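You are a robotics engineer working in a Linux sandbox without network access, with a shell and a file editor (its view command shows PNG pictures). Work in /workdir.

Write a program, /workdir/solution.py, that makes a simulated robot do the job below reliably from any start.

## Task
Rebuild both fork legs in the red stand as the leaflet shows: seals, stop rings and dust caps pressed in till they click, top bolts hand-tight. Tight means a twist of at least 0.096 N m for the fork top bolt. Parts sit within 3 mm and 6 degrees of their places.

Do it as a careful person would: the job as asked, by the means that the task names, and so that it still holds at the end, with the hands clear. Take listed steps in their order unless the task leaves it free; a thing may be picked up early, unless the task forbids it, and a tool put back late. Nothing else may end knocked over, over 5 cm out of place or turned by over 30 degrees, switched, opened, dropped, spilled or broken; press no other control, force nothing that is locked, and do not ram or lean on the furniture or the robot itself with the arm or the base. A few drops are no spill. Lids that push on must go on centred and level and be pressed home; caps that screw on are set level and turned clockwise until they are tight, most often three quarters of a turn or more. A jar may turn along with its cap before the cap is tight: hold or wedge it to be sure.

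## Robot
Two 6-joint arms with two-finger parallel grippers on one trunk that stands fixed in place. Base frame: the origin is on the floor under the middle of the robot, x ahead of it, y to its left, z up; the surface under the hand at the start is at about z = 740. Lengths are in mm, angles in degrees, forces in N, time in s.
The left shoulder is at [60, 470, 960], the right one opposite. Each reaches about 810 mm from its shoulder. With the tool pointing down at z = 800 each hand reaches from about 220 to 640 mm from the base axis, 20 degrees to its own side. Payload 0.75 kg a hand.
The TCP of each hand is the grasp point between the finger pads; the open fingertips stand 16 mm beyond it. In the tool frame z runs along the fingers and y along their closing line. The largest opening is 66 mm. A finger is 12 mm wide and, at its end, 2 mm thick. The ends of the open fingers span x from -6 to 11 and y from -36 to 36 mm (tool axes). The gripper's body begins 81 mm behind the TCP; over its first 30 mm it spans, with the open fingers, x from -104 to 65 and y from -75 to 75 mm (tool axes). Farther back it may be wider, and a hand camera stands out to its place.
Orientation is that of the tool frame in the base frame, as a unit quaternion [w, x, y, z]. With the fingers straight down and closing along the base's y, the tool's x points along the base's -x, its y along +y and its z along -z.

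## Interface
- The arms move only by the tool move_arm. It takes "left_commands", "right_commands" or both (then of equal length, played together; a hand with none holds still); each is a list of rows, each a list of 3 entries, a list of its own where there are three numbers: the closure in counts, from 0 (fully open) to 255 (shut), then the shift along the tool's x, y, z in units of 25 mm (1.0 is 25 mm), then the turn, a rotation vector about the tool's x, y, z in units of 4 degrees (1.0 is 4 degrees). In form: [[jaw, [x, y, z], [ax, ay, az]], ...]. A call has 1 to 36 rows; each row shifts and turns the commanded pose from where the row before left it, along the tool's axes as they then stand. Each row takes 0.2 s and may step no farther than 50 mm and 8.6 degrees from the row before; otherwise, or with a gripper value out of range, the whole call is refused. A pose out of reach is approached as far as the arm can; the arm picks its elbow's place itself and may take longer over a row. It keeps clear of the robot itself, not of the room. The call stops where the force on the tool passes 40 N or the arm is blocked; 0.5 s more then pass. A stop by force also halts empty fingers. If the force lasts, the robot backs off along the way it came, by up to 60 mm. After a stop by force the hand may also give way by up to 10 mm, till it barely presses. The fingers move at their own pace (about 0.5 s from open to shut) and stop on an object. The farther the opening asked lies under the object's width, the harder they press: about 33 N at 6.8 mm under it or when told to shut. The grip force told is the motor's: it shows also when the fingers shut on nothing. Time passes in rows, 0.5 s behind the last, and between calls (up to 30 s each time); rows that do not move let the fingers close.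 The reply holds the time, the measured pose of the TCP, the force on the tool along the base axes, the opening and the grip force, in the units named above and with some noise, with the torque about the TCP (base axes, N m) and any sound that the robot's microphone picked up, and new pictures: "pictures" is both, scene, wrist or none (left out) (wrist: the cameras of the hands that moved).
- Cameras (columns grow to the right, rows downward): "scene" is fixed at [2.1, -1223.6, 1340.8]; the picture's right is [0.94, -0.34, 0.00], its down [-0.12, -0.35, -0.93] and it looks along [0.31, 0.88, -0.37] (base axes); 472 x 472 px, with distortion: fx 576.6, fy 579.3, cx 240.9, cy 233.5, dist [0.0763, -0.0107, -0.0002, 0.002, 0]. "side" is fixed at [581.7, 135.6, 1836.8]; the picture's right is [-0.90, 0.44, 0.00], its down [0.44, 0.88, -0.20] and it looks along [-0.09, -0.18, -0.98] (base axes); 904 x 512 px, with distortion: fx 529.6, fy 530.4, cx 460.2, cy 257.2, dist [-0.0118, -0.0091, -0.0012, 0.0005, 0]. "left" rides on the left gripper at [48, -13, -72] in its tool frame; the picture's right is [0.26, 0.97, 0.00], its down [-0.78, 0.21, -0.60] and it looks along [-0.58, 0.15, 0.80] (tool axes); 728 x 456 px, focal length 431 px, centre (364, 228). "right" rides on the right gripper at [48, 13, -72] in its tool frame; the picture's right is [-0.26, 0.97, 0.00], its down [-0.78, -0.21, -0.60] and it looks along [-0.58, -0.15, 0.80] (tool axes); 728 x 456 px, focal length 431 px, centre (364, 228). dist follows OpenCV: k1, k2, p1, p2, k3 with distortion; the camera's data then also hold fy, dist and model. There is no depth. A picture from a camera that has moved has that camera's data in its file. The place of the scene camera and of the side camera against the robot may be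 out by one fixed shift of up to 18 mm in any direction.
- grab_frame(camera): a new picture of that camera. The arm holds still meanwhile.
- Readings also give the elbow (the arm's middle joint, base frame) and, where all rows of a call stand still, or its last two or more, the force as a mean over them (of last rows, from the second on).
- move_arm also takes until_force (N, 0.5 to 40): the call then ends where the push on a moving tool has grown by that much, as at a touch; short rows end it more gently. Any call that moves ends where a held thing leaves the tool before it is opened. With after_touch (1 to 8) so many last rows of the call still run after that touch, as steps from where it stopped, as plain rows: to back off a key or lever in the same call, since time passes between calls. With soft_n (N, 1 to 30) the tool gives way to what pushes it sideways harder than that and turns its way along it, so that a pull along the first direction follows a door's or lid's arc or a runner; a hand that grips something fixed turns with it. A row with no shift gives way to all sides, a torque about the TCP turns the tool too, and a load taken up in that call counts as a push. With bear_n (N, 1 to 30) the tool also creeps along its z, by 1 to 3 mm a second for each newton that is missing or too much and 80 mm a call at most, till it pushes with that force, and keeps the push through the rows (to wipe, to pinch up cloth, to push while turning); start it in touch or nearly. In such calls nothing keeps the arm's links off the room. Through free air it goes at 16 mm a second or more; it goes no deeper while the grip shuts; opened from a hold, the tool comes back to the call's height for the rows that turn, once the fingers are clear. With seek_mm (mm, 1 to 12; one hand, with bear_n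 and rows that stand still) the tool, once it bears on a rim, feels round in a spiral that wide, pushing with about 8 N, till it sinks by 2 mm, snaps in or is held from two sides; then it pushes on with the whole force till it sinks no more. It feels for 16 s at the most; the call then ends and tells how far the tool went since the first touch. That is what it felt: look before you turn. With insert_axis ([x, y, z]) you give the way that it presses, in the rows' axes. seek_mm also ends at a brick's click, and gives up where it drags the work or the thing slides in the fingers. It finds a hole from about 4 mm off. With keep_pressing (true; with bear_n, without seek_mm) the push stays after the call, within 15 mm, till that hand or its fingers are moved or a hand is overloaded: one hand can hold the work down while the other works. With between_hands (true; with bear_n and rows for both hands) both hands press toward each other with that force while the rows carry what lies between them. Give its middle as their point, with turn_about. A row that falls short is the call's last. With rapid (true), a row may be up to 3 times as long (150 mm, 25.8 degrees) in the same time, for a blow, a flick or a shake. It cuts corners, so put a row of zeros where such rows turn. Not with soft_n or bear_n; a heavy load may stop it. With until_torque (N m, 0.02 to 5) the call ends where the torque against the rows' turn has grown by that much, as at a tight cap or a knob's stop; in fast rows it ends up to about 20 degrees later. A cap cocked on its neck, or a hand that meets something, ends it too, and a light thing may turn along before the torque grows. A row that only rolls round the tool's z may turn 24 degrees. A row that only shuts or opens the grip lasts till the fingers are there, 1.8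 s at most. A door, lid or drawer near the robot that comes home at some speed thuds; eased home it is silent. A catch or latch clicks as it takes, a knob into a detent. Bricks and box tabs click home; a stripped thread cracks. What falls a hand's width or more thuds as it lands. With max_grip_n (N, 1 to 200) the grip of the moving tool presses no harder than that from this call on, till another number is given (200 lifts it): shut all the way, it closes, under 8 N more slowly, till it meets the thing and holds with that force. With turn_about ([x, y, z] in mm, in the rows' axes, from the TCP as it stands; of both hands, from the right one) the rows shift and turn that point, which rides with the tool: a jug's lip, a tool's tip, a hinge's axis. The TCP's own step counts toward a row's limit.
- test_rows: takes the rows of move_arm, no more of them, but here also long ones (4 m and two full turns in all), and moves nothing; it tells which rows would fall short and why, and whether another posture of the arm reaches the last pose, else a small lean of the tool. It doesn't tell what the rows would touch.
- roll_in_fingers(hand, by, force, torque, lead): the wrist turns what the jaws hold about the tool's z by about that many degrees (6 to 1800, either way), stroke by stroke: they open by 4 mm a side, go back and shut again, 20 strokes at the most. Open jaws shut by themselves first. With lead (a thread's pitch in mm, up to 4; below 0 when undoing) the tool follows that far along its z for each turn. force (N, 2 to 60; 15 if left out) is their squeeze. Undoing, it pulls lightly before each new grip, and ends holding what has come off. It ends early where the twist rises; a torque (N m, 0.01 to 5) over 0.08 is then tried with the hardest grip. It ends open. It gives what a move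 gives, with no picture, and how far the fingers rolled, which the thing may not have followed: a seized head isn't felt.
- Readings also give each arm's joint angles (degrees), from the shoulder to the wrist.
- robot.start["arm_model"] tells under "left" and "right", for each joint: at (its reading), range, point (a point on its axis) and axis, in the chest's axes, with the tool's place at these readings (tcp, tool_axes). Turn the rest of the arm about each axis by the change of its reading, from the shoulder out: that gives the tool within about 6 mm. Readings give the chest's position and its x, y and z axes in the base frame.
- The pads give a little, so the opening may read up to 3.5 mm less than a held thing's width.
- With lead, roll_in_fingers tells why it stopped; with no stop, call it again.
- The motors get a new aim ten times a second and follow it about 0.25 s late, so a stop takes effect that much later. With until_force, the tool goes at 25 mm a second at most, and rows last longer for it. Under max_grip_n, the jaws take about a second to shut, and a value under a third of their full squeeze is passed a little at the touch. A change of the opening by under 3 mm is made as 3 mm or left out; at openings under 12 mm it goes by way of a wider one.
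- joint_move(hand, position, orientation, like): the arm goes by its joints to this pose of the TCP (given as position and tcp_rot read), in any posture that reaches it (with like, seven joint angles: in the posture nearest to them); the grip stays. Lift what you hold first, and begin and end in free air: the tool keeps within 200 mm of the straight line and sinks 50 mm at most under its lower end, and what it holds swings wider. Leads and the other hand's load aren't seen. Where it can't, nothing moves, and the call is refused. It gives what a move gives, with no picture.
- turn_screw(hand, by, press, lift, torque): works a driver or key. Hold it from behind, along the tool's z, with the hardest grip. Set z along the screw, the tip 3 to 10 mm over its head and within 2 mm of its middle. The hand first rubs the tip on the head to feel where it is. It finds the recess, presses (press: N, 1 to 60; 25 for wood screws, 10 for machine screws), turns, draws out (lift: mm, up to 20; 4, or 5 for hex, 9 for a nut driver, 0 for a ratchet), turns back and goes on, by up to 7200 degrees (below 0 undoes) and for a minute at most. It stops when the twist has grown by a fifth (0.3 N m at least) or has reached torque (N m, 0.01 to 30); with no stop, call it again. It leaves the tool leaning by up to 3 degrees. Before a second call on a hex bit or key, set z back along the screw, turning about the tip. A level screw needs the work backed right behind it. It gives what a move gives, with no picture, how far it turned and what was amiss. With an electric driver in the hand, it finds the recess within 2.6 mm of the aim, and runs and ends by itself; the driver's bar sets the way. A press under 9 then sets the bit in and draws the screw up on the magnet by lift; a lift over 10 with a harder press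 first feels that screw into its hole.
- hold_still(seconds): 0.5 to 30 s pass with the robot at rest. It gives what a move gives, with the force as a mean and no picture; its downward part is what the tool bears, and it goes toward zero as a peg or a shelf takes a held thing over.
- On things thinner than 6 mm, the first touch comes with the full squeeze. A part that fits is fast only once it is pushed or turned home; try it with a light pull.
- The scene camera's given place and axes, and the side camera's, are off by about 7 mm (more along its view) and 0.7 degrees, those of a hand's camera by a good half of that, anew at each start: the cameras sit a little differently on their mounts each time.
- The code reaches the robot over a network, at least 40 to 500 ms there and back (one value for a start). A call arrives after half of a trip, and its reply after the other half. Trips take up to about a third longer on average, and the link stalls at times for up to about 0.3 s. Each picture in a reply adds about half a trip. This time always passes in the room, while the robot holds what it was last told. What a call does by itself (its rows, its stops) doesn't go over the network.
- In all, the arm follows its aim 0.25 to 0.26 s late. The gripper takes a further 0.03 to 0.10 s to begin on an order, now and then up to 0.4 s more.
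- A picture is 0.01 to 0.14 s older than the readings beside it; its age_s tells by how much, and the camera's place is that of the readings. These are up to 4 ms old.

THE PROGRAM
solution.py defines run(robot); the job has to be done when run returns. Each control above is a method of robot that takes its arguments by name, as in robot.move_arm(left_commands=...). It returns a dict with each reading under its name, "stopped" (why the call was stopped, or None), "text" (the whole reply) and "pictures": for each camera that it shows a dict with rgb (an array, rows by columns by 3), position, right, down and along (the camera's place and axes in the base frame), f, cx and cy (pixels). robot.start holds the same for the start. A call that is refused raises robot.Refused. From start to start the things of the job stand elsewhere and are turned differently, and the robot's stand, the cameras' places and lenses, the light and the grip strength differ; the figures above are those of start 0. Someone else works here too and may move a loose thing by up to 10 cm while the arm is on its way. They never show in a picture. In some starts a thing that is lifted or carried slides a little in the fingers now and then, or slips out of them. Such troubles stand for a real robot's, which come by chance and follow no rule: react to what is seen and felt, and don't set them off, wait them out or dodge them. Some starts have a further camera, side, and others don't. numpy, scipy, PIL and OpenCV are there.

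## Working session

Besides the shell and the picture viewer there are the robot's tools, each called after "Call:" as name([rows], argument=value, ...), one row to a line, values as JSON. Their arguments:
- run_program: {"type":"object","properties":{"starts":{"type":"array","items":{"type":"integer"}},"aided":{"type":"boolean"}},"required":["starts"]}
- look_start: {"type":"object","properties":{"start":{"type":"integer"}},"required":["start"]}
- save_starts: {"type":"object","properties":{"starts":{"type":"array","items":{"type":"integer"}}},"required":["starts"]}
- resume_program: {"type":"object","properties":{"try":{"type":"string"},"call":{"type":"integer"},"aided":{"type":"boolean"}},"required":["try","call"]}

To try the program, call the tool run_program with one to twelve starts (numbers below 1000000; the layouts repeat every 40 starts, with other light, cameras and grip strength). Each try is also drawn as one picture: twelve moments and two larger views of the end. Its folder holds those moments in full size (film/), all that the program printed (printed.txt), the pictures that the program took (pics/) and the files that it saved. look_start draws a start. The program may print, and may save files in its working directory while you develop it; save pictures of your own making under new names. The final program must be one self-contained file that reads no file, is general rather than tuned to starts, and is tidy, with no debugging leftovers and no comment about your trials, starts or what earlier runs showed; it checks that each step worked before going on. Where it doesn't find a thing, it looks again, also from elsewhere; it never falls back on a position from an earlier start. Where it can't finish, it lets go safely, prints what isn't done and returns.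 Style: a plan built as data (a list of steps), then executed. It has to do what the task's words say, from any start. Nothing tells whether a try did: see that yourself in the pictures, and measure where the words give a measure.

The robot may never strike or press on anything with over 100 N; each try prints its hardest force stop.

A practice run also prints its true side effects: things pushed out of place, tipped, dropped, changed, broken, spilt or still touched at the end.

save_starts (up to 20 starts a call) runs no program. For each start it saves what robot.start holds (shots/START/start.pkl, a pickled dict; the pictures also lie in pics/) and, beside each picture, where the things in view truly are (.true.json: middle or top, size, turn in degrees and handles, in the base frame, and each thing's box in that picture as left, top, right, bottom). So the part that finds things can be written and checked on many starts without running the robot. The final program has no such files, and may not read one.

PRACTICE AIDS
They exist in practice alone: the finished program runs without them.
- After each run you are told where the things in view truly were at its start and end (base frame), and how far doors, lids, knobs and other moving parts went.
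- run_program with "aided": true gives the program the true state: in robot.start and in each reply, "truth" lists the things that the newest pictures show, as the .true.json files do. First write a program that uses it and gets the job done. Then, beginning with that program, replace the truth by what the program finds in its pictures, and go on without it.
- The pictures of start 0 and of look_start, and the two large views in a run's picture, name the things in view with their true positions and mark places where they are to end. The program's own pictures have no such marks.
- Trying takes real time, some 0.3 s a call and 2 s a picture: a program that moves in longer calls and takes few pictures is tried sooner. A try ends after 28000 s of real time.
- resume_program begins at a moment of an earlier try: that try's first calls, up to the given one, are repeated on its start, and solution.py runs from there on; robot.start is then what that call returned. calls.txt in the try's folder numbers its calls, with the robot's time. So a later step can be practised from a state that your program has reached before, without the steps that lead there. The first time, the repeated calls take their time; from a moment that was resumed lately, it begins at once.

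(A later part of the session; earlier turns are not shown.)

```bash
cd /workdir && cat src/80_plan.py && cat src/78_screwing.py
```

```text
# ---------------------------------------------------------------------------------------------------- the plan

@dataclass(frozen=True)
class Step:
    leg: str
    kind: str
    actions: tuple
    words: str


LEAFLET = (
    ("washer", (Mechanic.put_in,), "washer into the mouth"),
    ("seal", (Mechanic.put_in, Mechanic.drive_home), "oil seal pressed till it clicks"),
    ("ring", (Mechanic.put_in, Mechanic.drive_home), "stop ring pressed till it clicks"),
    ("tube", (Mechanic.put_in,), "tube in, gold end down"),
    ("cap", (Mechanic.put_in, Mechanic.press_cap), "dust cap over the tube and pressed home"),
    ("damper", (Mechanic.put_in,), "damper into the tube, head up"),
    ("spring", (Mechanic.put_in,), "spring into the tube"),
    ("spacer", (Mechanic.put_in,), "spacer onto the spring"),
    ("bolt", (Mechanic.put_in, Mechanic.screw_tight), "top bolt hand-tight"),
)
TRIES, TRY_WITH_NEW_SURVEY = 9, 4


def make_plan(mechanic):
    """Both legs in the leaflet's order, first the one that lies farther from the arm that helps with it."""
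    legs = sorted(HANDS, key=lambda hand: -norm((LEG[hand] - mechanic.arms[hand].other.base)[:2]))
    return [Step(leg, kind, actions, "%s leg, %s" % (leg, words)) for leg in legs for kind, actions, words in LEAFLET]


def recover(mechanic):
    """Brings both hands into free air after a trouble, and finds what has been lost."""
    for arm in mechanic.arms.values():
        arm.claims = []
        if arm.held and mechanic.off_centre(arm) < 15:
            mechanic.lift_out(arm, 25)
        elif arm.held and arm.clearance(arm.q)[0] < TRAVEL_ROOM:
            arm.rise(30, 6)
        elif arm.clearance(arm.q)[0] < TRAVEL_ROOM:
            arm.set_gap(min(FULL_GAP, max(arm.gap + 10, 34)), 2)
            arm.clear_off()
    for arm in mechanic.arms.values():
        if arm.lost:
            mechanic.trace(arm)


def attempt(mechanic, words, actions, *arguments):
    """Carries some actions out, and tries again after a trouble. Tells whether they are done."""
    for count in range(TRIES):
        try:
            if count:
                recover(mechanic)
            if count == TRY_WITH_NEW_SURVEY and arguments:
                empty_hands(mechanic)
                mechanic.take_stock()
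            for action in actions:
                action(mechanic, *arguments)
            return True
        except Trouble as trouble:
            print("%s: %s" % (words, trouble))
    return False


def empty_hands(mechanic):
    recover(mechanic)
    for arm in mechanic.arms.values():
        if arm.held:
            mechanic.put_aside(arm)


def open_hands(mechanic):
    """The last resort for a part that cannot be put aside: it is lowered onto what lies under it."""
    for arm in mechanic.arms.values():
        if arm.held:
            for _ in range(8):
                arm.dip(np.zeros(3), np.clip(arm.clearance(arm.q)[0] - 2, 0, 60))
            mechanic.let_go(arm)


def park_arms(mechanic):
    for arm in mechanic.arms.values():
        mechanic.park(arm)


def run(robot):
    mechanic = Mechanic(robot)
    ready = attempt(mechanic, "finding the parts", (Mechanic.take_stock,))
    undone = []
    for step in make_plan(mechanic):
        if not ready or any(other.leg == step.leg for other in undone):
            undone.append(step)
        elif not attempt(mechanic, step.words, step.actions, step.leg, step.kind):
            undone.append(step)
            if not attempt(mechanic, "putting things aside", (empty_hands,)):
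                attempt(mechanic, "letting go", (open_hands,))
    attempt(mechanic, "taking the hands away", (park_arms,))
    for step in undone:
        print("not done:", step.words)
# ---------------------------------------------------------------------------------------------------- screwing

BOLT_SEATED = 1067.5
HAND_TIGHT = 0.15
HEADINGS = np.arange(-180, 180, 3)
# The lengths of a stroke to choose from, each with its cost.
STROKES = ((114, 0), (60, 3), (48, 12), (30, 25))


def heading_of(pose):
    return np.degrees(np.arctan2(pose[1, 2], pose[0, 2]))


class Mechanic(Fitter):
    """Screws the top bolt in by strokes of the whole arm round the bolt, while the other hand holds the tube."""

    def __init__(self, robot):
        super().__init__(robot)
        self.bolt_height = {}

    def swing(self, arm, poses):
        """Turns the gripped bolt through the poses. Tells whether the twist has stopped it."""
        stopped = arm.follow(arm.joints_for(poses), touching=True, until_torque=HAND_TIGHT)
        if stopped and "torque" not in stopped:
            raise Trouble("the %s arm was %s" % (arm.hand, stopped))
        return bool(stopped)

    def start_thread(self, arm):
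        """Gives the bolt its first turn before the fingers leave it, so that the thread takes it level."""
        self.bolt_height.pop(arm.hand, None)
        bolt = self.over(arm, -7.5) @ arm.held.pose
        poses = turned_about(bolt, -np.arange(0, 61, 5)) @ inverse(arm.held.pose)
        q = arm.joints_for(poses)
        free = np.isfinite(pose_costs(arm, [shifted(poses, Z * 8)], arm.gap, fingers=-3)) & (arm.apart(q, arm.other.q) > 12)
        count = np.argmin(np.r_[free & (np.abs(np.diff(q, axis=0, prepend=q[:1])).max(1) < 25), False])
        if count > 1:
            self.swing(arm, poses[:count])

    def holds_on_tube(self, helper, ahead):
        """The helper's best poses on the other arm's tube, each with its cost."""
        ways = list(itertools.product(range(54, 103, 6), (0, 180), (992, 1004, 1016, 1028)))
        grasps = np.array([grasp(tilt, roll, height, ahead) for tilt, roll, height in ways])
        holds = (turned_about(frame(LEG[helper.other.hand]), HEADINGS[::1 + (ahead > 5)])[None] @ grasps[:, None])
        given = np.array([[max(tilt - 90, 0) / 6 + max(height - 1016, 0) / 6] for tilt, _, height in ways])
        costs = pose_costs(helper, [holds, self.before(holds)], 46, fingers=0, given=given).ravel()
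        return [(costs[k], holds.reshape(-1, 4, 4)[k]) for k in np.argsort(costs)[:min(40, np.isfinite(costs).sum())]]

    def plan_strokes(self, arm):
        """The helper's pose on the tube, and the grasp and the range of headings for the strokes."""
        helper, leg = arm.other, LEG[arm.hand]
        ways = list(itertools.product(range(55, 80, 6), (0, 180)))
        grasps = np.array([grasp(tilt, roll, 4.3, 1) for tilt, roll in ways])
        poses = turned_about(frame(leg + Z * 1070), HEADINGS)[None] @ grasps[:, None]
        q = arm.joints_for(poses)
        costs = pose_costs(arm, [poses, drawn_back(poses, HOVER)], 32, [(arm.hand, "tube")],
                           given=np.array([[(tilt - 55) / 8 + 3 * (roll == 180)] for tilt, roll in ways]))
        usable, best = np.isfinite(costs) & (np.abs(np.gradient(q, axis=1)).max(-1) < 12), (np.inf,)
        for ahead in (7, 3, 0) * int(usable.any()):
            for hold_cost, hold in self.holds_on_tube(helper, ahead):
                free = usable.copy()
                free[usable] = arm.apart(q[usable], helper.joints_for(hold)) > 12
                for span, cost in STROKES:
                    worst = maximum_filter1d(np.where(free, costs, np.inf), span // 3 + 1, mode="constant", cval=np.inf)
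                    way, middle = np.unravel_index(worst.argmin(), worst.shape)
                    best = min(best, (hold_cost + worst.min() + cost, hold, grasps[way], HEADINGS[middle] + span / 2,
                                      HEADINGS[middle] - span / 2), key=lambda plan: plan[0])
            if np.isfinite(best[0]):
                return best[1:]
        raise Trouble("the hands find no way to hold the tube and turn the bolt")

    def hold_tube(self, helper, hold):
        self.unanchor(helper)
        helper.jaw = jaw_for(46)
        helper.travel(helper.joints_for(self.before(hold)))
        anchor(self.look(helper)[0], SHAPES["capped leg"], frame(LEG[helper.other.hand]))
        helper.glide(hold)
        helper.settle(hold, PINCH[:3, 3], 0.8, 2.0, 5, height=2.0)
        helper.set_gap(0, 2, max_grip_n=200)
        if abs(helper.gap - 25.3) > 3:
            raise Trouble("the %s hand has not got hold of the tube" % helper.hand)

    def measure_bolt(self, arm, bolt):
        """The bolt's pose on the tube, from a fresh look."""
        views, mouth = self.look(arm), mouth_of(arm.hand, "bolt")
        anchor(views[0], *mouth, [(SHAPES["bolt"], bolt)])
        fits = [fit_body(views, SHAPES["bolt"], start, [0.5, 0.5, 1.2, 0.3, 0.3, 14], others=[mouth])
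                for start in turned_about(bolt, (0, 30))]
        pose, share, _ = max(fits, key=lambda fit: fit[1])
        if share < 0.35:
            self.doubt(arm.hand, "bolt", "the bolt is not seen on the tube")
        pose = fit_together(views, mouth, SHAPES["bolt"], pose, [0.3, 0.3, 0.7, 0.2, 0.2, 4], frame(pose[:3, 3]))
        self.bolt_height[arm.hand] = pose[2, 3]
        return frame(LEG[arm.hand] + Z * pose[2, 3], about(2, np.degrees(np.arctan2(pose[1, 0], pose[0, 0]))))

    @staticmethod
    def grip_head(arm, goal, pinch):
        """Shuts the fingers on the bolt's head, a little higher each time that they meet its flange instead."""
        for lift in (0, 1.2, 2.4):
            arm.glide(shifted(goal, Z * (lift + 0.2)))
            arm.settle(shifted(goal, Z * lift), pinch, 0.9, 2.5, 3)
            arm.set_gap(0, 2, max_grip_n=200)
            if 16.5 < arm.gap < 23.5:
                return
            arm.set_gap(33, 1)
        raise Trouble("the fingers have missed the bolt's head")

    def screw_tight(self, hand, kind):
        arm, helper = self.arms[hand], self.arms[hand].other
        hold, way, high, low = self.plan_strokes(arm)
        flats = 60 * max(1, round((high - low) / 60))
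        lead, pinch = min(flats - (high - low), 12), carry(inverse(way), Z * 7)

        def around(headings, height):
            return turned_about(frame(LEG[hand] + Z * height), headings) @ way

        self.park(arm)
        self.hold_tube(helper, hold)
        bolt = frame(LEG[hand] + Z * self.bolt_height.get(hand, SEATS[kind].height))
        arm.jaw = jaw_for(33)
        arm.travel(arm.joints_for(drawn_back(around(high, bolt[2, 3] + 2), HOVER)))
        bolt = self.measure_bolt(arm, bolt)
        arm.glide(around(high, bolt[2, 3] + 1), 5)
        stops, past_seat, turned = 0, 0.0, 0.0
        while stops < 2 and past_seat < 720:
            if turned > 3400:
                raise Trouble("the bolt does not go down")
            bolt = self.measure_bolt(arm, bolt)
            height, seated = bolt[2, 3], bolt[2, 3] < BOLT_SEATED + 0.7
            start = min(high, high + lead - (high + lead + 8 - np.degrees(np.arctan2(bolt[1, 0], bolt[0, 0]))) % 60 + 8)
            start = max(start, low + 12)
            self.grip_head(arm, around(start, height + 0.3), pinch)
            tight = self.swing(arm, around(np.linspace(start, low, int((start - low) / (3 if seated else 7)) + 2)[1:], height - 1))
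            end = heading_of(arm.pose)
            stops, turned = (stops + tight) * seated, turned + max(start - end, 30)
            past_seat += (start - end) * (height < BOLT_SEATED + 0.2)
            bolt = frame(LEG[hand] + Z * height, about(2, end))
            arm.set_gap(33, 1)
            arm.follow(arm.joints_for(around(np.linspace(end, high, int(abs(high - end) / 7) + 3)[1:], height + 1)))
        arm.glide(drawn_back(arm.pose, HOVER))
        self.park(arm)
        helper.set_gap(46, 2)
        helper.glide(self.before(helper.pose), 10, touching=True)
```

```bash
cd /workdir && cat src/75_fitting.py
```

```text
# ---------------------------------------------------------------------------------------------------- fitting parts

@dataclass(frozen=True)
class Seat:
    """Where a part goes: through which mouth, and how high its middle is then.

    It hovers over the mouth till it is centred to within so many mm. Its tip enters to a first depth, helped by pushes
    if need be and at no more than a slant, and is then led on to a last one. The fingers stay over the mouth by a
    margin, and leave the part no sooner than at a safe depth.
    """
    mouth: str
    height: float
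    within: float
    entry: float
    depth: float = 0.0
    margin: float = 1.0
    pushes: tuple = ()
    hover: float = 3.0
    slant: float = 7.0
    safe: float = -np.inf


SEATS = {
    "washer": Seat("leg", 940.3, 0.8, 0, margin=0.3),
    "seal": Seat("leg", 948, 0.6, 5, margin=0, slant=17),
    "ring": Seat("leg", 954, 0.8, 0, margin=0.3),
    "driver": Seat("leg", 983, 0.8, 5, pushes=(6, 11), hover=4.5),
    "tube": Seat("leg", 936, 0.8, 20, 150, 7, (4, 8), safe=45),
    "cap": Seat("tube top", 965, 0.55, 6, 28, pushes=(3, 6), hover=4, slant=8, safe=16),
    "damper": Seat("tube top", 856, 1.2, 12, 90, 1.5),
    "spring": Seat("tube top", 966, 0.8, 9, 60, 3, (2,)),
    "spacer": Seat("tube top", 1039, 0.6, 6, 12, 1.5, (2,)),
    "bolt": Seat("tube top", 1072, 0.6, 5.5, pushes=(2, 4)),
}
OUT_IN_THE_OPEN = ("driver", "tube", "cap", "bolt")
# Under which part's top the driver's face is led before it presses, as a depth under the leg's mouth.
DRIVING_DEPTH = {"seal": 9.0, "ring": 7.5}
FIRM_PUSH = (8, 13, 18, 22, 25, 28, 31, 33, 35, 36, 37)
CAP_TOP = 973.5
# How a dust cap may be caught on the tube: its tilt, and the height of its middle over the tube's top.
CAP_PERCHES = ((0, 8), (0, -4), (7, 1), (14, 5), (23, 4.5), (32, 4))
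# The tube's bright rim looks much like a spacer.
SURE_ON_MOUTH = {"spacer": 0.75}
TAMPED, TAMPING_GAP = ("washer", "seal", "ring"), 22


def mouth_of(hand, kind):
    return SHAPES[SEATS[kind].mouth], frame(LEG[hand])


def tilt_of(part):
    return angle_between(part.pose[:3, 2] * np.sign(part.pose[2, 2]), Z)


def over_mouth(part):
    """How far the highest point of a part stands over its mouth."""
    tilt = np.radians(tilt_of(part))
    return part.place[2] + part.shape.top * np.cos(tilt) + part.shape.radius * np.sin(tilt) - SHAPES[SEATS[part.kind].mouth].top


def keeps_round(arm):
    """Whether the dust cap is held firmly at its full width, as it is when it has been taken on the tube."""
    return arm.grip_force > 14 and arm.gap > HANDLING["cap"].width - 2.4


def sticks_out(part):
    """Whether a part at its mouth is caught there instead of being on the way to its seat."""
    if part.kind in ("driver", "tube", "bolt"):
        return part.kind == "driver" or part.place[2] > SEATS[part.kind].height + 4 or tilt_of(part) > 9
    return over_mouth(part) > {"washer": 0, "ring": 0, "seal": 2}.get(part.kind, 4)


class Fitter(Porter):
    """Puts the parts into the legs. Each leg is built by the arm on its side while the other one looks on."""

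    def __init__(self, robot):
        super().__init__(robot)
        self.cap_height, self.clicks_before, self.anchored = {}, {}, {}

    def tip(self, arm):
        return carry(arm.held.pose, Z * arm.held.shape.bottom)

    def over(self, arm, height, aside=np.zeros(3)):
        """The tool's pose with the held part upright and its tip so high over the mouth, or as low as the fingers allow."""
        seat, part = SEATS[arm.held.kind], arm.pose @ arm.held.pose
        mouth = SHAPES[seat.mouth]
        upright = frame(LEG[arm.hand] + aside + Z * (mouth.top + height - arm.held.shape.bottom),
                        turn_onto(part[:3, 2], Z) @ part[:3, :3])
        tool = upright @ inverse(arm.held.pose)
        fingers = carry(tool, finger_balls(arm.gap)[:, :3])
        above = fingers[norm((fingers - LEG[arm.hand])[:, :2]) < mouth.radius + 3, 2]
        return shifted(tool, Z * max(0.0, mouth.top + seat.margin - above.min(initial=np.inf)))

    def watch(self, arm, target):
        """Brings the other arm's camera to where it sees a target beside this arm. Gives the arms that can look."""
        watcher, (centres, radii) = arm.other, arm.balls(arm.q, loaded=False)

        def blocked(_, cameras):
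            line = target + np.linspace(0.3, 1, 8)[:, None, None] * (cameras[:, :3, 3] - target)
            room = self.room.distance(line, [(arm.hand, "leg"), (arm.hand, "tube")]).min(0)
            hand = (cdist(line.reshape(-1, 3), centres[0]) - radii).min(1).reshape(line.shape[:2]).min(0)
            return 0.4 * np.maximum(25 - room, 0) + 0.4 * np.maximum(25 - hand, 0)

        return [arm, watcher] if self.face(watcher, target, (145, 185, 240), 22, blocked, 18) else [arm]

    def gauge(self, arms, afresh=False):
        """Measures the held part against the mouth. Tells whether it was seen well.

        The mouth is found afresh only while the part is high over it and hides little. An onlooker that misses it is left out.
        """
        arm, mouth = arms[0], mouth_of(arms[0].hand, arms[0].held.kind)
        for looker in arms:
            looker.base = self.anchored.get(looker.hand, looker.base)
        views = self.look(*arms)
        if afresh:
            held = [(arm.held.shape, arm.pose @ arm.held.pose)]
            seen = [anchor(view, *mouth, held) or anchor(view, *mouth, held, 5.0) for view in views]
            if not any(seen):
                return False
            if not seen[-1]:
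                del arms[1:], views[1:]
            self.anchored = {looker.hand: looker.base for looker in arms}
        if not self.find_in_hand(arm, views, [mouth]):
            return False
        tool = views[0].tool
        pose = fit_together(views, mouth, arm.held.shape, tool @ arm.held.pose, spread_of(arm) / 2, tool @ PINCH, squeeze_of(arm))
        arm.held.pose = inverse(views[0].tool) @ pose
        return True

    def bring_over(self, arm):
        """Carries the held part over its mouth. Gives the arms that can look at it there."""
        kind, shape = arm.held.kind, arm.held.shape
        seat = SEATS[kind]
        top = SHAPES[seat.mouth].top
        poses = turned_about(frame(LEG[arm.hand] + Z * (top + 5 - shape.bottom)), np.arange(0, 360, 4)) @ inverse(arm.held.pose)
        free = np.inf if kind == "cap" else carry(poses[0], LOWEST_CORNER[180])[2] - top - seat.margin - 5
        stages = [poses, shifted(poses, Z * 22), shifted(poses, -Z * np.clip(free, 0, 5 + max(seat.entry, seat.depth)))]
        cost = pose_costs(arm, stages, release_gap(kind), fingers=-1)
        if kind == "bolt":
            cost = cost + np.minimum(np.roll(cost, 9), 12)
        if np.isinf(cost.min()):
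            self.put_aside(arm)
            raise Trouble("the %s sits in the hand so that it cannot be put in" % kind)
        joints = [arm.joints_for(poses[cost.argmin()]) for poses in stages]
        self.park(arm.other)
        if not arm.travel_to_any([joints[1]]):
            raise Trouble("the %s hand cannot get over the leg" % arm.hand)
        self.anchored = {}
        arm.claims = joints + [arm.joints_for(drawn_back(stages[2][cost.argmin()], 45))]
        arms = self.watch(arm, LEG[arm.hand] + Z * (top + 5))
        arm.claims = []
        return arms

    def centre(self, arms, aside):
        """Measures and corrects till a dip of the shoulder alone would bring the held part into the middle of the mouth."""
        arm = arms[0]
        seat, lean = SEATS[arm.held.kind], np.clip(80 / arm.held.shape.length, 0.7, 2.0)
        for attempt in range(6):
            arm.settle(self.over(arm, 0, aside), self.tip(arm), 0.65 * seat.within, lean, 6, hover=(seat.hover, seat.hover + 6))
            if self.gauge(arms):
                goal = self.over(arm, 0, aside)
                miss = arm.miss(goal, self.tip(arm), after_dip=True)
                if (norm(miss[:2]) < seat.within * (1 + attempt / 4) and norm(miss[3:]) < 2 * lean
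                        and seat.hover - 2 < self.short_of(arm, goal) < seat.hover + 8):
                    return True
        return False

    def short_of(self, arm, goal):
        return arm.above(goal, self.tip(arm))

    def enter(self, arms, leeway):
        """Dips the centred part into the mouth, or down onto it. Tells whether it has got there."""
        arm, seat = arms[0], SEATS[arms[0].held.kind]
        goal = self.over(arm, -seat.entry)
        arm.dip(self.tip(arm), self.short_of(arm, self.over(arm, -min(seat.entry + 0.5, 7) if seat.entry else 0.3)))
        if seat.entry > 7:
            arm.glide(goal, 2.5, touching=True)
        for _ in range(0 if seat.entry > 7 else 1 if seat.entry else 2):
            if self.short_of(arm, goal) > 0.8:
                arm.dip(self.tip(arm), min((2 if seat.entry else 1) * self.short_of(arm, goal), 4))
        for force in seat.pushes:
            if self.short_of(arm, goal) > 2:
                arm.push(self.tip(arm), [force])
        seen = self.gauge(arms)
        if self.slant_of(arm) > seat.slant:
            return False
        if not seat.entry:
            return self.off_centre(arm) < 2 * seat.within + leeway + 0.5 * (not seen)
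        return self.off_centre(arm) < 3 and self.depth_of(arm) > 0.55 * seat.entry

    def lower(self, arm):
        """Leads the part that has entered farther down, as long as it follows. Tells whether it is safe to leave it."""
        seat = SEATS[arm.held.kind]
        for stage in np.linspace(0, seat.depth, 1 + int(np.ceil(seat.depth / 40)))[1:]:
            goal = self.over(arm, -stage)
            if arm.glide(goal, 2.0 if seat.depth < 30 else 5.0, touching=True) or self.short_of(arm, goal) > 10:
                break
        return self.depth_of(arm) > seat.safe

    def slip_on(self, arms, leeway):
        """Sets the dust cap, oval in the grip, on the tube's chamfer and lets it spring round, so that it slides down.

        If it stays there and is level, it is taken anew. Tells whether it has left the hand.
        """
        arm = arms[0]
        arm.dip(self.tip(arm), self.short_of(arm, self.over(arm, -3)))
        if self.depth_of(arm) < 1.0:
            arm.dip(self.tip(arm), min(4 - 2 * self.depth_of(arm), 8))
        self.gauge(arms)
        if self.off_centre(arm) > 1.3 + leeway or self.depth_of(arm) < -1.5 - 3 * leeway or self.slant_of(arm) > 8:
            return False
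        pose = shifted(arm.pose @ arm.held.pose, -2 * Z)
        arm.set_gap(HANDLING["cap"].width + 5, 4)
        arm.dip(np.zeros(3), 4)
        self.clasp(arm)
        held = inverse(arm.pose) @ pose
        arm.held.pose = shifted(held, held[:3, 3] * [0, -1, 0])
        return not keeps_round(arm)

    @staticmethod
    def clasp(arm):
        arm.set_gap(HANDLING["cap"].width - 6, 3, max_grip_n=200)

    def grip(self, arm, part):
        super().grip(arm, part)
        if part.kind == "cap" and part.place[2] > RIM:
            self.clasp(arm)

    def off_centre(self, arm):
        return norm((carry(arm.pose, self.tip(arm)) - LEG[arm.hand])[:2])

    @staticmethod
    def slant_of(arm):
        return angle_between((arm.pose @ arm.held.pose)[:3, 2], Z)

    def depth_of(self, arm):
        return SHAPES[SEATS[arm.held.kind].mouth].top - carry(arm.pose, self.tip(arm))[2]

    def lead_in(self, arm):
        """Leads the held part into its mouth as far as the fingers can follow, or else puts it aside. Tells which."""
        kind, arms = arm.held.kind, self.bring_over(arm)
        seat = SEATS[kind]
        for attempt in range({"driver": 3, "cap": 7}.get(kind, 5)):
            if not (self.gauge(arms, afresh=True) or self.gauge(arms, afresh=True)):
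                arm.shunned.append(arm.q)
                break
            if self.slant_of(arm) > 11:
                arms = self.bring_over(arm)
                continue
            arm.glide(self.over(arm, seat.hover + 5), 5)
            self.gauge(arms)
            aside = (attempt > 2) * 0.7 * about(2, 180 * attempt) @ unit(arm.pose[:3, 2] * [1, 1, 0])
            if self.centre(arms, aside * (kind != "cap")) and self.insert(arms, 0.2 * attempt):
                return True
            self.lift_out(arm, 22)
        self.put_aside(arm)
        return False

    def insert(self, arms, leeway):
        arm = arms[0]
        if arm.held.kind == "cap" and not keeps_round(arm):
            return self.slip_on(arms, leeway)
        return self.enter(arms, leeway) and self.lower(arm)

    def lift_out(self, arm, height):
        """Raises the held part till its tip is so high over the mouth."""
        depth = self.depth_of(arm)
        arm.rise(max(depth + height, 2), 5, guided=depth > 12)

    def put_in(self, hand, kind):
        arm = self.arms[hand]
        self.clicks_before.setdefault((hand, kind), arm.clicks)
        if (hand, kind) in self.fitted:
            return
        self.fetch(arm, kind, LEG[hand] + Z * (SHAPES[SEATS[kind].mouth].top + 5 - SHAPES[kind].bottom))
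        if not self.lead_in(arm):
            raise Trouble("the %s does not go into its mouth" % kind)
        if kind == "bolt":
            self.start_thread(arm)
        arm.lost = self.let_go(arm)
        self.trace(arm)
        if (hand, kind) not in self.fitted:
            raise Trouble("the %s has not gone into its place" % kind)

    # -- checking

    def trace(self, arm):
        """Finds out what has become of a part that has left the hand. If it left at its mouth and lies nowhere, it is inside."""
        part = arm.lost
        self.room.parts = [other for other in self.room.parts if other.kind != part.kind or norm(other.place - part.place) > 15]
        at_mouth = norm((part.place - LEG[arm.hand])[:2]) < 30 and part.place[2] > RIM - 30
        if not (at_mouth and self.inspect(arm, part)):
            missing = self.missing(part.kind)
            self.search(part.kind, part.place)
            if at_mouth and part.kind not in OUT_IN_THE_OPEN and self.missing(part.kind) == missing:
                self.fitted.add((arm.hand, part.kind))
        arm.lost = None

    def doubt(self, hand, kind, why):
        """Takes a part for lost at its seat, so that it is looked for again."""
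        self.fitted.discard((hand, kind))
        self.arms[hand].lost = Part(kind, frame(LEG[hand] + Z * max(SEATS[kind].height, SHAPES[SEATS[kind].mouth].top)))
        raise Trouble(why)

    def inspect(self, arm, part, tamped=False):
        """Looks for a part at its mouth. Tells whether it has been found, be it in its place or caught on the way."""
        hand, kind, leg = arm.hand, part.kind, LEG[arm.hand]
        mouth = mouth_of(hand, "cap" if kind == "tube" else kind)
        if kind == "tube":
            self.room.columns[hand, "tube"] = (leg, 13, TUBE_TOP)
        self.room.parts.append(part)
        views = self.views_of(arm, leg + Z * mouth[0].top, 35 if kind in OUT_IN_THE_OPEN else 60)
        self.room.parts.remove(part)
        seen = [anchor(view, *mouth) for view in views]
        if kind == "tube":
            if any(seen):
                self.fitted.add((hand, kind))
                return True
            del self.room.columns[hand, "tube"]
        if kind == "cap":
            return self.find_cap(arm, views)
        found, sureness = self.find_on_mouth(views, part, mouth)
        if sureness > SURE_ON_MOUTH.get(kind, SURE) and sticks_out(found):
            if kind in TAMPED and not tamped and self.tamp(arm, found):
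                return self.inspect(arm, found, tamped=True)
            if kind != "seal" or norm(found.place - leg - Z * (RIM - 6)) > 10:
                self.room.parts.append(found)
                return True
        if kind in ("damper", "spring", "spacer"):
            placed = carry(part.pose, Z * part.shape.bottom)[2] < TUBE_TOP - SEATS[kind].entry / 2
        elif sureness > SURE:
            placed = norm((found.place - leg)[:2]) < 4
        else:
            pose = frame(leg + Z * SEATS[kind].height)
            found, sureness = refit(views[:1], kind, pose, [mouth], 1.0, 2.0)
            placed = kind not in ("driver", "tube") and sureness > 0.3 and norm(found.place - pose[:3, 3]) < 5
        if placed:
            self.fitted.add((hand, kind))
            if kind == "bolt":
                self.room.columns[hand, "tube"] = (leg, 13, TUBE_TOP + 19)
        return placed

    def views_of(self, arm, target, dip):
        """Fresh views of a target: from the arm's own best vantage, and from the other arm if that looks on."""
        self.face(arm, target, (135, 175, 230), dip, room=18)
        return self.look(*[arm, arm.other][:1 + (np.abs(arm.other.q - PARKED).max() > 8)])

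    @staticmethod
    def find_on_mouth(views, part, mouth):
        """The best fit of a part on a mouth, near where it left the hand, and its sureness."""
        tilts = [(0, 0)] + [(tilt, way) for tilt in (15, 30) for way in range(0, 360, 45) if part.shape.length < 70]
        upright = turn_onto(part.pose[:3, 2], Z) @ part.pose[:3, :3] if part.shape.length < 70 else part.pose[:3, :3]
        guesses = [frame(part.place - Z * sunk, about(2, way) @ about(1, tilt) @ about(2, -way) @ upright)
                   for sunk in (0, 4, 8) for tilt, way in tilts]
        return best_fit(views, part.kind, guesses, [mouth])

    def find_cap(self, arm, views):
        """Looks how far the dust cap has slid down the tube. Tells whether it is on the tube or caught askew at its top."""
        leg = LEG[arm.hand]
        view = self.views_of(arm, leg + Z * (CAP_TOP + 12), 25)[0]
        bodies = [LEGS[HANDS.index(arm.hand)], (SHAPES["tube"], frame(leg + Z * SEATS["tube"].height))]
        anchor(view, *bodies[0], [(SHAPES["cap"], frame(leg + Z * SEATS["cap"].height)), bodies[1]])
        guesses = [frame(leg + Z * height) for height in np.arange(SEATS["cap"].height, TUBE_TOP + 10, 4)]
        alike = [likeness(views + [view], "cap", guess, bodies) for guess in guesses]
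        cap, sureness = refit(views + [view], "cap", guesses[np.argmax(alike)], bodies, 1.0, 3.0)
        if sureness > SURE + 0.04 and cap.place[2] < TUBE_TOP - 8:
            self.fitted.add((arm.hand, "cap"))
            self.cap_height[arm.hand] = cap.place[2]
            self.room.columns[arm.hand, "cap"] = (leg, 20, cap.place[2] + cap.shape.top)
            return True
        guesses = [frame(leg + Z * (TUBE_TOP + height) + 0.17 * tilt * about(2, way)[:, 0], about(2, way) @ about(1, tilt))
                   for tilt, height in CAP_PERCHES for way in range(0, 360, 30 if tilt else 360)]
        cap, sureness = best_fit(views + [view], "cap", guesses, bodies)
        if sureness > 0.5:
            self.room.parts.append(cap)
        return sureness > 0.5

    # -- pressing

    def clicked(self, hand, kind):
        return self.arms[hand].clicks > self.clicks_before[hand, kind]

    def tamp(self, arm, part):
        """Levels a part that is caught on the leg's mouth under the lower edges of both fingers. Tells whether they reach it."""
        way = grasp(70, 180, 0, 22)
        poses = turned_about(frame(LEG[arm.hand] + Z * RIM), np.arange(0, 360, 5)) @ way
        cost = pose_costs(arm, [shifted(poses, Z * 3), shifted(poses, Z * 45)], TAMPING_GAP, fingers=-2)
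        goal, point = poses[cost.argmin()], inverse(way)[:3, 3]
        high = over_mouth(part) + 3
        self.park(arm.other)
        arm.jaw = jaw_for(TAMPING_GAP)
        self.room.parts.append(part)
        there = np.isfinite(cost.min()) and arm.travel_to_any([arm.joints_for(shifted(goal, Z * (high + 22)))])
        self.room.parts.remove(part)
        if not there:
            return False
        anchor(self.look(arm)[0], *mouth_of(arm.hand, part.kind), [(part.shape, part.pose)])
        arm.glide(shifted(goal, Z * (high + 4)), 5)
        arm.settle(goal, point, 0.6, 2.0, 6, hover=(high, high + 8))
        self.bear_down(arm, shifted(goal, -Z), point, 4.0, 5.0)
        arm.glide(shifted(goal, Z * (high + 22)), 5, touching=True)
        return True

    @staticmethod
    def bear_down(arm, goal, point, step, lag):
        """Dips a point of the tool toward a goal step by step, till it is there or stays behind by more than a lag."""
        wanted = arm.above(goal, point)
        while arm.above(goal, point) > 0.5 and arm.above(goal, point) - wanted < lag:
            wanted = min(wanted, arm.above(goal, point)) - step
            if arm.dip(point, arm.above(goal, point) - wanted):
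                return

    def drive_home(self, hand, kind):
        """Presses the part in the leg's mouth home with the driver."""
        arm = self.arms[hand]
        if not self.clicked(hand, kind):
            self.fetch(arm, "driver", LEG[hand] + Z * (RIM + 35))
            if self.lead_in(arm):
                for _ in range(3):
                    arm.glide(self.over(arm, -DRIVING_DEPTH[kind]), 1.5, touching=True)
                    stopped = not self.clicked(hand, kind) and arm.push(self.tip(arm), FIRM_PUSH)
                    if not stopped or self.short_of(arm, self.over(arm, 0)) > -2:
                        break
                self.lift_out(arm, 28)
        elif not arm.held and self.driver_home is not None:
            self.fetch(arm, "driver", self.driver_home[:3, 3])
        if arm.held:
            self.put_aside(arm)
        if not self.clicked(hand, kind):
            self.doubt(hand, kind, "the %s does not click" % kind)

    def press_cap(self, hand, kind):
        """Presses the dust cap home with the fingertips on both sides of the tube."""
        if self.clicked(hand, kind):
            return
        arm, ways = self.arms[hand], list(itertools.product(range(42, 70, 4), (0, 180)))
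        raised = max(0.0, self.cap_height[hand] - SEATS[kind].height)
        grasps = np.array([grasp(tilt, roll, 0, 0) for tilt, roll in ways])
        goals = turned_about(frame(LEG[hand] + Z * CAP_TOP), np.arange(0, 360, 6))[None] @ grasps[:, None]
        highs = shifted(goals, Z * (raised + 8))
        before = shifted(self.before(highs), Z * 8)
        cost = pose_costs(arm, [shifted(goals, Z * 8), highs, before], 46, [(hand, "cap")],
                          given=np.array([[((tilt - 55) / 10) ** 2 + 3 * (roll == 0)] for tilt, roll in ways]))
        best = np.unravel_index(cost.argmin(), cost.shape)
        goal, corner = goals[best], LOWEST_CORNER[ways[best[0]][1]]
        self.park(arm.other)
        arm.jaw = jaw_for(46)
        if np.isinf(cost.min()) or not arm.travel_to_any([arm.joints_for(before[best])]):
            raise Trouble("the %s hand cannot reach the dust cap" % hand)
        for _ in range(2):
            anchor(self.look(arm)[0], SHAPES["capped leg" if raised < 3 else "leg"], frame(LEG[hand]))
            arm.glide(highs[best])
        arm.set_gap(29.5, 2, max_grip_n=200)
        for height in np.arange(raised - 4, 7, -10):
            if arm.glide(shifted(goal, Z * height), 3, touching=True) or arm.above(goal, corner) > height + 8:
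                break
        else:
            arm.settle(goal, corner, 0.7, 1.5, 6, hover=(3, 10))
            arm.dip(corner, arm.above(goal, corner) + 2)
            if not self.clicked(hand, kind):
                arm.push(corner, FIRM_PUSH[:7])
        arm.glide(shifted(arm.pose, Z * 10), 4, touching=True)
        arm.set_gap(46, 2)
        arm.glide(self.before(arm.pose), 10, touching=True)
        if not self.clicked(hand, kind):
            self.doubt(hand, kind, "the dust cap does not click")
        if self.find_cap(arm, []) and self.cap_height[hand] > SEATS[kind].height + 4:
            self.clicks_before[hand, kind] = arm.clicks
            raise Trouble("the dust cap is not home")

    @staticmethod
    def before(poses):
        return shifted(poses, -50 * unit(poses[..., :3, 2] * [1, 1, 0]))
```

```bash
cd /workdir && ls runs/061_start205 && cat runs/061_start205/printed.txt | head -50; cat tools/st.sh; cat exp/devlog.py | head -120
```

```text
calls.txt
film
film.png
log.txt
nudges.pkl
pics
printed.txt
record.pkl
solution.py
state0.pkl
state1.pkl
state10.pkl
state11.pkl
state12.pkl
state13.pkl
state14.pkl
state15.pkl
state16.pkl
state17.pkl
state2.pkl
state3.pkl
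state4.pkl
state5.pkl
state6.pkl
state7.pkl
state8.pkl
state9.pkl
left leg, tube in, gold end down: the tube is no longer in the left hand
left leg, top bolt hand-tight: the bolt is no longer in the left hand
right leg, stop ring pressed till it clicks: the ring is no longer in the right hand
#!/bin/bash
# st.sh run stepindex pattern : lines of one step that match
f=/workdir/runs/$1/log.txt
awk -v k=$2 '$3=="STEP"{on=($4==k)} on' $f | grep -E "$3" | grep -v -E '!! stops so far: [0-9]+, the hardest at [0-9]+ N$' | sed -e 's/, /,/g' -e 's/  */ /g' -e 's/stops so far[^|]*//' -e 's/; the commanded pose.*//' -e 's/\.0\b//g' -e 's/ bases.*//' -e 's/ yaw [-0-9.]*$//' -e 's/| q \[[^]]*\]//' -e 's/ -> None//' -e 's/,57\.[0-9]\]/]/g' | awk '{$2="";print}' | cut -c1-${W:-170}


# ---- dev wrapper: logging, checkpoints, resume
import pickle,time,os,functools,traceback,copy,io
np.set_printoptions(precision=2,suppress=True,linewidth=200)
LOG=open('log.txt','w'); STATE=dict(n=0,t=0,views=0,depth=0,truth=None); RECORD=open('record.pkl','wb'); T0=time.time()
def log(*a): print('%4d %6.0f'%(STATE['n'],STATE['t']),'  '*STATE['depth'],*a,file=LOG,flush=True)
class Spy:
    def __init__(s,robot): s.robot=robot; s.start=robot.start; s.Refused=robot.Refused
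    def move_arm(s,**kw):
        r=s.robot.move_arm(**kw); STATE['n']+=1; STATE['t']=r['time_s']
        if r.get('truth'): STATE['truth']=r['truth']['things'] if isinstance(r['truth'],dict) else r['truth']
        extra=[l for l in r['text'].split('\n') if not l.startswith(('left_','right_','time_s','chest','left joints','right joints','truth','stops so far'))]
        STATE['last']={k:v for k,v in r.items() if 'torque' in k}
        if extra: log('!!',' | '.join(extra)[:200])
        if STATE['t']>CAP: log('TIME CAP'); raise Finished
        return r
def brief(x):
    if isinstance(x,Arm): return x.hand
    if isinstance(x,View): return 'v%d'%x.id
    if isinstance(x,Part): return '%s@%s'%(x.kind,brief(x.pose))
    if isinstance(x,Shape): return next((k for k,v in SHAPES.items() if v is x),'shape')
    if isinstance(x,Pick): return 'cost %.1f gap %.0f'%(x.cost,x.gap)+('' if x.grasp is None else ' tilt %.0f roll %d'%(angle_between(x.grasp[:3,2],-Z),180*(x.grasp[2,0]>0)))
    if isinstance(x,np.ndarray):
        if x.shape==(4,4): return '%s^%s'%(x[:3,3].round(1).tolist(),(x[:3,2]*57.3).round(1).tolist())
        return str(x.round(1).tolist()) if x.size<7 else '..'
    if isinstance(x,(float,np.floating)): return '%.2f'%x
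    if isinstance(x,(list,tuple)): return '('+' '.join(brief(y) for y in x)+')' if len(x)<5 else '..'
    return str(x)[:24]
def truth_of(kind,place):
    T=[(np.array(t['centre'])-STATE.get('kit',0),t) for t in STATE['truth'] or [] if kind in t['name'].split()]
    if not T: return ''
    c,t=min(T,key=lambda t:norm(t[0]-place)); return 'TRUE %s tilt %s yaw %s'%(c.tolist(),t['tilt'],t['yaw']) if norm(c-place)<40 else 'TRUE far'
def arm_state(a):
    s='| q %s gap %.1f/%.1f F %s'%(a.q.round().astype(int).tolist(),a.gap,a.grip_force,np.round(a.force).astype(int).tolist())
    if a.held: p=a.pose@a.held.pose; s+=' held %s'%brief(p)
    return s
def wrap(owner,name,args=slice(1,None),enter=False,after=None):
    f=owner[name] if isinstance(owner,dict) else getattr(owner,name)
    @functools.wraps(f)
    def g(*a,**k):
        if STATE.get('quiet'): return f(*a,**k)
        head=name+' '+' '.join(brief(x) for x in a[args]); n=STATE['n']
        if enter: log('>',head)
        STATE['depth']+=enter
        try: r=f(*a,**k)
        finally: STATE['depth']-=enter
        if not enter or r is not None or after: log('<' if enter else '',name if enter else head,'->',brief(r),after(a,r,n) if after else '')
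        return r
    owner.__setitem__(name,g) if isinstance(owner,dict) else setattr(owner,name,g)
_init=View.__init__
def init(s,arm,p):
    _init(s,arm,p); s.id=STATE['views']; STATE['views']+=1
    pickle.dump(dict(id=s.id,n=STATE['n'],hand=arm.hand,q=s.q,gap=s.gap,other_q=s.other_q,other_gap=s.other_gap,camera=s.camera,mount=getattr(arm,'mount'),other_tool=arm.other.pose,
        held=arm.held and (arm.held.kind,arm.held.pose.copy()),truth=STATE['truth'],kit=STATE.get('kit'),png=cv2.imencode('.webp',s.rgb,[cv2.IMWRITE_WEBP_QUALITY,97])[1]),RECORD); RECORD.flush()
View.__init__=init
G=globals()
wrap(Arm,'travel',slice(0,1),after=lambda a,r,n:arm_state(a[0])+' miss %s'%(a[0].q-a[1]).round(1).tolist())
wrap(Arm,'glide',slice(0,1),after=lambda a,r,n:'miss %s '%brief(a[0].pose[:3,3]-a[1][:3,3])+arm_state(a[0]))
wrap(Arm,'settle',slice(0,1),after=lambda a,r,n:'%d calls, miss %s'%(STATE['n']-n,brief(a[0].miss(a[1],a[2],a[0].above(a[1],a[2])>2)[:3]))+' above %.1f'%a[0].above(a[1],a[2]))
wrap(Arm,'rise',slice(0,2),after=lambda a,r,n:arm_state(a[0]))
wrap(Arm,'fold_in',slice(0,1),True,after=lambda a,r,n:arm_state(a[0]))
wrap(Arm,'set_gap',slice(0,2),after=lambda a,r,n:'gap %.1f force %.1f'%(a[0].gap,a[0].grip_force))
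wrap(Arm,'dip',slice(2,3),after=lambda a,r,n:'point %s '%brief(carry(a[0].pose,a[1]))+arm_state(a[0]))
_follow=Arm.follow; NUDGES=open('nudges.pkl','wb')
def follow(s,path,touching=False,**k):
    d=dict(n=STATE['n'],hand=s.hand,q0=s.q.copy(),goal=path[-1].copy(),prev=(path[-2] if len(path)>1 else s.q).copy(),rows=len(path),sag=s.sag+SAG_GROWTH*s.strain(path[-1]),slack=s.slack+PLAY_GROWTH*s.strain(path[-1]),heading=s.heading.copy(),aim0=np.copy(s.aim),touching=touching,held=s.held and s.held.kind)
    try: return _follow(s,path,touching,**k)
    finally: d.update(q1=s.q.copy(),force=s.force); pickle.dump(d,NUDGES); NUDGES.flush()
Arm.follow=follow
_push=Arm.push
def push(s,point,forces):
    play=s.play; seen=[]
    def spy(*a,**k):
        r=play(*a,**k); seen.append('%s z%.1f'%(np.round(s.force).astype(int).tolist(),carry(s.pose,point)[2])); return r
    s.play=spy
    try: return _push(s,point,forces)
    finally: del s.play; log('push',*seen)
Arm.push=push
_fit=fit_body
def fit_body(views,shape,pose,*a,**k):
    r=_fit(views,shape,pose,*a,**k)
    if not STATE.get('quiet'): log('   fit',brief(views),brief(shape),'moved',brief(r[0][:3,3]-pose[:3,3]),'turn %.1f'%norm(turn_vector(r[0][:3,:3]@pose[:3,:3].T)),'share %.2f'%r[1],r[2])
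    return r
wrap(G,'refit',slice(0,2),after=lambda a,r,n:truth_of(a[1],r[0].place))
wrap(G,'plan_pick',slice(0,2)); wrap(G,'best_fit',slice(0,2),after=lambda a,r,n:truth_of(a[1],r[0].place))
_spot=spot
def spot(views,kind,*a):
    STATE['quiet']=True
    try: r=_spot(views,kind,*a)
    finally: STATE['quiet']=False
    log('spot',kind,len(views),[brief(x) for x in r if x[1]>.4]); return r
def held_truth(a,r,n):
    arm=a[1][0] if isinstance(a[1],list) else a[1]
    if not arm.held: return ''
    p=arm.pose@arm.held.pose; return 'held %s tip %s %s bases %s'%(brief(p),brief(carry(p,Z*arm.held.shape.bottom)),truth_of(arm.held.kind,p[:3,3]),' '.join(brief(x.base-SHOULDER[x.hand]-a[0].calibrations[x.hand].x[6:9]) for x in (arm,arm.other)))
wrap(Mechanic,'gauge',slice(1,2),True,held_truth); wrap(Mechanic,'find_in_hand',slice(1,2),False,held_truth)
for name in 'search take set_down make_handy bring_over centre enter lower slip_on lead_in inspect trace find_cap start_thread hold_tube tamp take_stock press_cap'.split(): wrap(Mechanic,name,slice(1,3),True)
for name in 'plan_strokes'.split(): wrap(Mechanic,name,slice(1,3))
wrap(Mechanic,'measure_bolt',slice(1,2),after=lambda a,r,n:'yaw %.0f '%np.degrees(np.arctan2(r[1,0],r[0,0]))+truth_of('bolt',r[:3,3]))
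wrap(Mechanic,'swing',slice(1,2),after=lambda a,r,n:'heading %.0f gap %.1f tq %s helper gap %.1f'%(heading_of(a[1].pose),a[1].gap,STATE['last'][a[1].hand+'_torque'],a[1].other.gap))
wrap(G,'recover',slice(0,0),True)
_print=print
def print(*a,**k):
    _print(*a,**k)
    if 'file' not in k: log('PRINT',*a)
class Saver(pickle.Pickler):
    def persistent_id(s,o):
        if isinstance(o,Spy): return 'robot'
        if isinstance(o,type) and o.__name__ in G and G[o.__name__] is o and o.__module__==Arm.__module__: return 'class '+o.__name__
        if isinstance(o,View): return 'none'
def checkpoint(m,index):
    Saver(open('state%d.pkl'%index,'wb')).dump((m,STATE)); log('CHECKPOINT',index,'call',STATE['n'],'real %.0f cpu %.0f'%(time.time()-T0,time.process_time()))
_attempt=attempt; _make_plan=make_plan; _Mechanic=Mechanic
class Finished(BaseException): pass
def attempt(m,words,actions,*step):
    if not step: return True if RESUME and 'finding' in words else _attempt(m,words,actions)
    index=STATE['plan'].index(step)
    if index<FIRST or step[1] in SKIP: return True
    checkpoint(m,index)
```

```bash
cd /workdir && for r in 061_start205 061_start226; do for s in 5 6 14 15; do echo "== $r $s"; W=200 tools/st.sh $r $s 'lower|set_gap|!!|PRINT|glide' | tail -9; done; done
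```

```text
== 061_start205 5
433  glide left miss [-0.1,0.8,-1.5] gap 19.1/33.2 F [10,-4,5] held [464.8,61.1,1122.5]^[0.1,-0.3]
443  glide left miss [1.7,0.1,-0.3] gap 19.1/33.4 F [6,-3,2] held [466.7,60,1103.8]^[-0,0.1]
444  > lower left
445  glide left miss [1.6,0.7,-1.4] gap 19.1/33.1 F [5,-2,1] held [466.7,60.7,1084.6]^[-0,0.1]
446  glide left miss [1.3,0.2,0] gap 19.1/33 F [3,-1,0] held [466.3,60.1,1056.1]^[-0,0.1]
447  glide left miss [1.3,-1.2,-0.1] gap 19.1/33.1 F [5,-1,-1] held [466.3,58.4,1027.5]^[0.2,0.4]
447  < lower -> True
448  !! heard: thud
448  set_gap left 31.60 gap 31.2 force 0
== 061_start205 6
460  glide left miss [-1,1,-3] gap 17.6/33.8 F [1,0,-4] held [503,203.2,808.6]^[-0.3,57.3,0.4]
466  glide left miss [0.4,0.3,1.1] gap 17.6/33.2 F [7,-4,2] held [465.4,60.3,1135.1]^[-0.2,-0]
485  glide left miss [-0.9,0.1,3.5] gap 17.6/33 F [8,-4,4] held [464.3,60,1120.5]^[-0.5,0.2]
488  > lower left
489  glide left miss [0.6,-1.1,1] gap 17.6/32.9 F [11,-4,5] held [465.6,58.8,1097.1]^[0.1,0.2]
490  glide left miss [0.7,-0.7,2.3] gap 17.6/33 F [4,-3,0] held [465.7,59.2,1068.4]^[0.2,0.2]
490  < lower -> True
491  !! heard: thud
491  set_gap left 29 gap 28.5 force 0
== 061_start205 14
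1061  glide right miss [-0.5,0,-1.2] gap 19.1/33.1 F [2,5,0] held [464.4,-59.9,1122.8]^[0.2,-0.1]
1067  glide right miss [0.9,-0.7,-2.1] gap 19.1/33.2 F [11,12,7] held [465.9,-60.8,1101.9]^[-0.1,0.1]
1068  > lower right
1069  glide right miss [-0.6,-0.5,0.2] gap 19.1/33.3 F [-4,-5,-7] held [464.1,-60.4,1086.2]^[0.3,-0.1]
1070  glide right miss [-0,-0.9,-1.7] gap 19.1/33.4 F [-3,-6,-7] held [464.7,-61.1,1054.2]^[0.3,0.3]
1071  glide right miss [-0.8,-0.4,1.2] gap 19.1/33.1 F [-5,-7,-5] held [464.1,-60.3,1029]^[0.1,-0.1]
1071  < lower -> True
1072  !! heard: thud
1072  set_gap right 31.60 gap 31.2 force 0
== 061_start205 15
1086  glide right miss [-1,-1.4,-2.8] gap 17.6/32.8 F [17,6,-2] held [502.4,-204.5,807.9]^[-0.1,-57.3,0.5]
1093  glide right miss [-0.1,-0.2,0.9] gap 17.6/33.1 F [-4,-6,-6] held [465,-60.2,1134.9]^[-0.3,0]
1106  glide right miss [0.8,-0,1.4] gap 17.6/32.8 F [7,6,3] held [465.7,-60,1118.4]^[0.1,-0]
1107  > lower right
1108  glide right miss [-1.1,1.6,0] gap 17.6/33.1 F [3,2,-3] held [463.8,-58.4,1096]^[0.1,0]
1109  glide right miss [0.4,0.3,1.4] gap 17.6/32.7 F [0,-2,-4] held [465.4,-59.7,1067.4]^[-0.2,0.1]
1109  < lower -> True
1110  !! heard: thud
1110  set_gap right 29 gap 28.5 force 0.1
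== 061_start226 5
376  glide right miss [0,-0.4,0.1] gap 19.4/33.3 F [7,8,5] held [464.9,-60.3,1124.1]^[0.1,-0.1]
382  glide right miss [-0.3,0.3,-0.9] gap 19.4/33.1 F [4,5,1] held [464.7,-59.8,1103.1]^[0.1,0.1]
383  > lower right
384  glide right miss [-0.4,-0.9,-1.9] gap 19.4/32.8 F [1,2,0] held [464.3,-61,1084.1]^[0.4,0.2]
385  glide right miss [-0.9,-0.5,-3] gap 19.4/33 F [-6,-5,-6] held [463.6,-60.8,1052.9]^[0.5,0.4]
386  glide right miss [0.5,-1.2,0.1] gap 19.4/33.1 F [0,4,-1] held [465.6,-61.6,1028]^[-0.2,0.5]
386  < lower -> True
387  !! heard: thud
387  set_gap right 31.60 gap 31.2 force 0
== 061_start226 6
399  glide right miss [-0.1,-0.3,-3.5] gap 17.5/33.2 F [4,1,-5] held [503.1,-202.4,807.4]^[-0.3,-57.3,0.7]
405  glide right miss [-0.1,-0.2,-0.4] gap 17.5/33.3 F [-2,-3,-5] held [464.9,-60.2,1133.6]^[0.1,-0.1]
422  glide right miss [0.9,0.7,-0.9] gap 17.5/33.2 F [8,12,6] held [465.9,-59.3,1116.1]^[-0,-0.1]
423  > lower right
424  glide right miss [0.2,-0.2,-2.8] gap 17.5/33 F [0,-1,-4] held [465.2,-60.2,1093.2]^[0.1,0.3]
425  glide right miss [0.8,-0.3,-0.5] gap 17.5/33.3 F [3,5,1] held [465.8,-60.3,1065.5]^[0.1,0.1]
425  < lower -> True
426  !! heard: thud
426  set_gap right 29 gap 28.5 force 0
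== 061_start226 14
1024  glide left miss [1.5,0.8,-0.8] gap 19.4/32.8 F [1,-1,-2] held [466.5,61.1,1123.2]^[0,-0.3]
1032  glide left miss [-0,-0.7,1.9] gap 19.4/33.2 F [13,-11,6] held [465.3,59.2,1106]^[-0.4,0.1]
1033  > lower left
1034  glide left miss [-0.6,-0.8,1.2] gap 19.4/33.1 F [11,-9,4] held [464.7,59.2,1087.2]^[-0.5,-0]
1035  glide left miss [-0.3,0.2,2.2] gap 19.4/32.9 F [-7,4,-5] held [465,60.3,1058.3]^[-0.4,-0.2]
1036  glide left miss [0.3,1.4,0.3] gap 19.4/33.2 F [-7,3,-3] held [465.5,61.6,1029.3]^[-0.3,-0.3]
1036  < lower -> True
1037  !! heard: thud
1037  set_gap left 31.60 gap 31.2 force 0.1
== 061_start226 15
1053  glide left miss [-0.9,0.3,-4.4] gap 17.5/33.1 F [-2,0,-5] held [502.5,203.2,806.4]^[0.6,57.3,0.1]
1062  glide left miss [0.9,0.7,-0.8] gap 17.5/33.2 F [1,1,-4] held [465.9,60.8,1133.1]^[0,-0.2]
1069  glide left miss [-1.1,-0.6,1.3] gap 17.5/33 F [5,-6,1] held [463.9,59.4,1118.3]^[-0.1,-0]
1070  > lower left
1071  glide left miss [-1.2,0.4,-3.2] gap 17.5/32.9 F [-1,0,-4] held [463.6,60.4,1092.8]^[0.4,-0.3]
1072  glide left miss [0.5,0.4,2.8] gap 17.5/32.7 F [7,-6,0] held [465.6,60.3,1068.9]^[-0.1,0.3]
1072  < lower -> True
1073  !! heard: thud
1073  set_gap left 29 gap 28.5 force 0.1
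```

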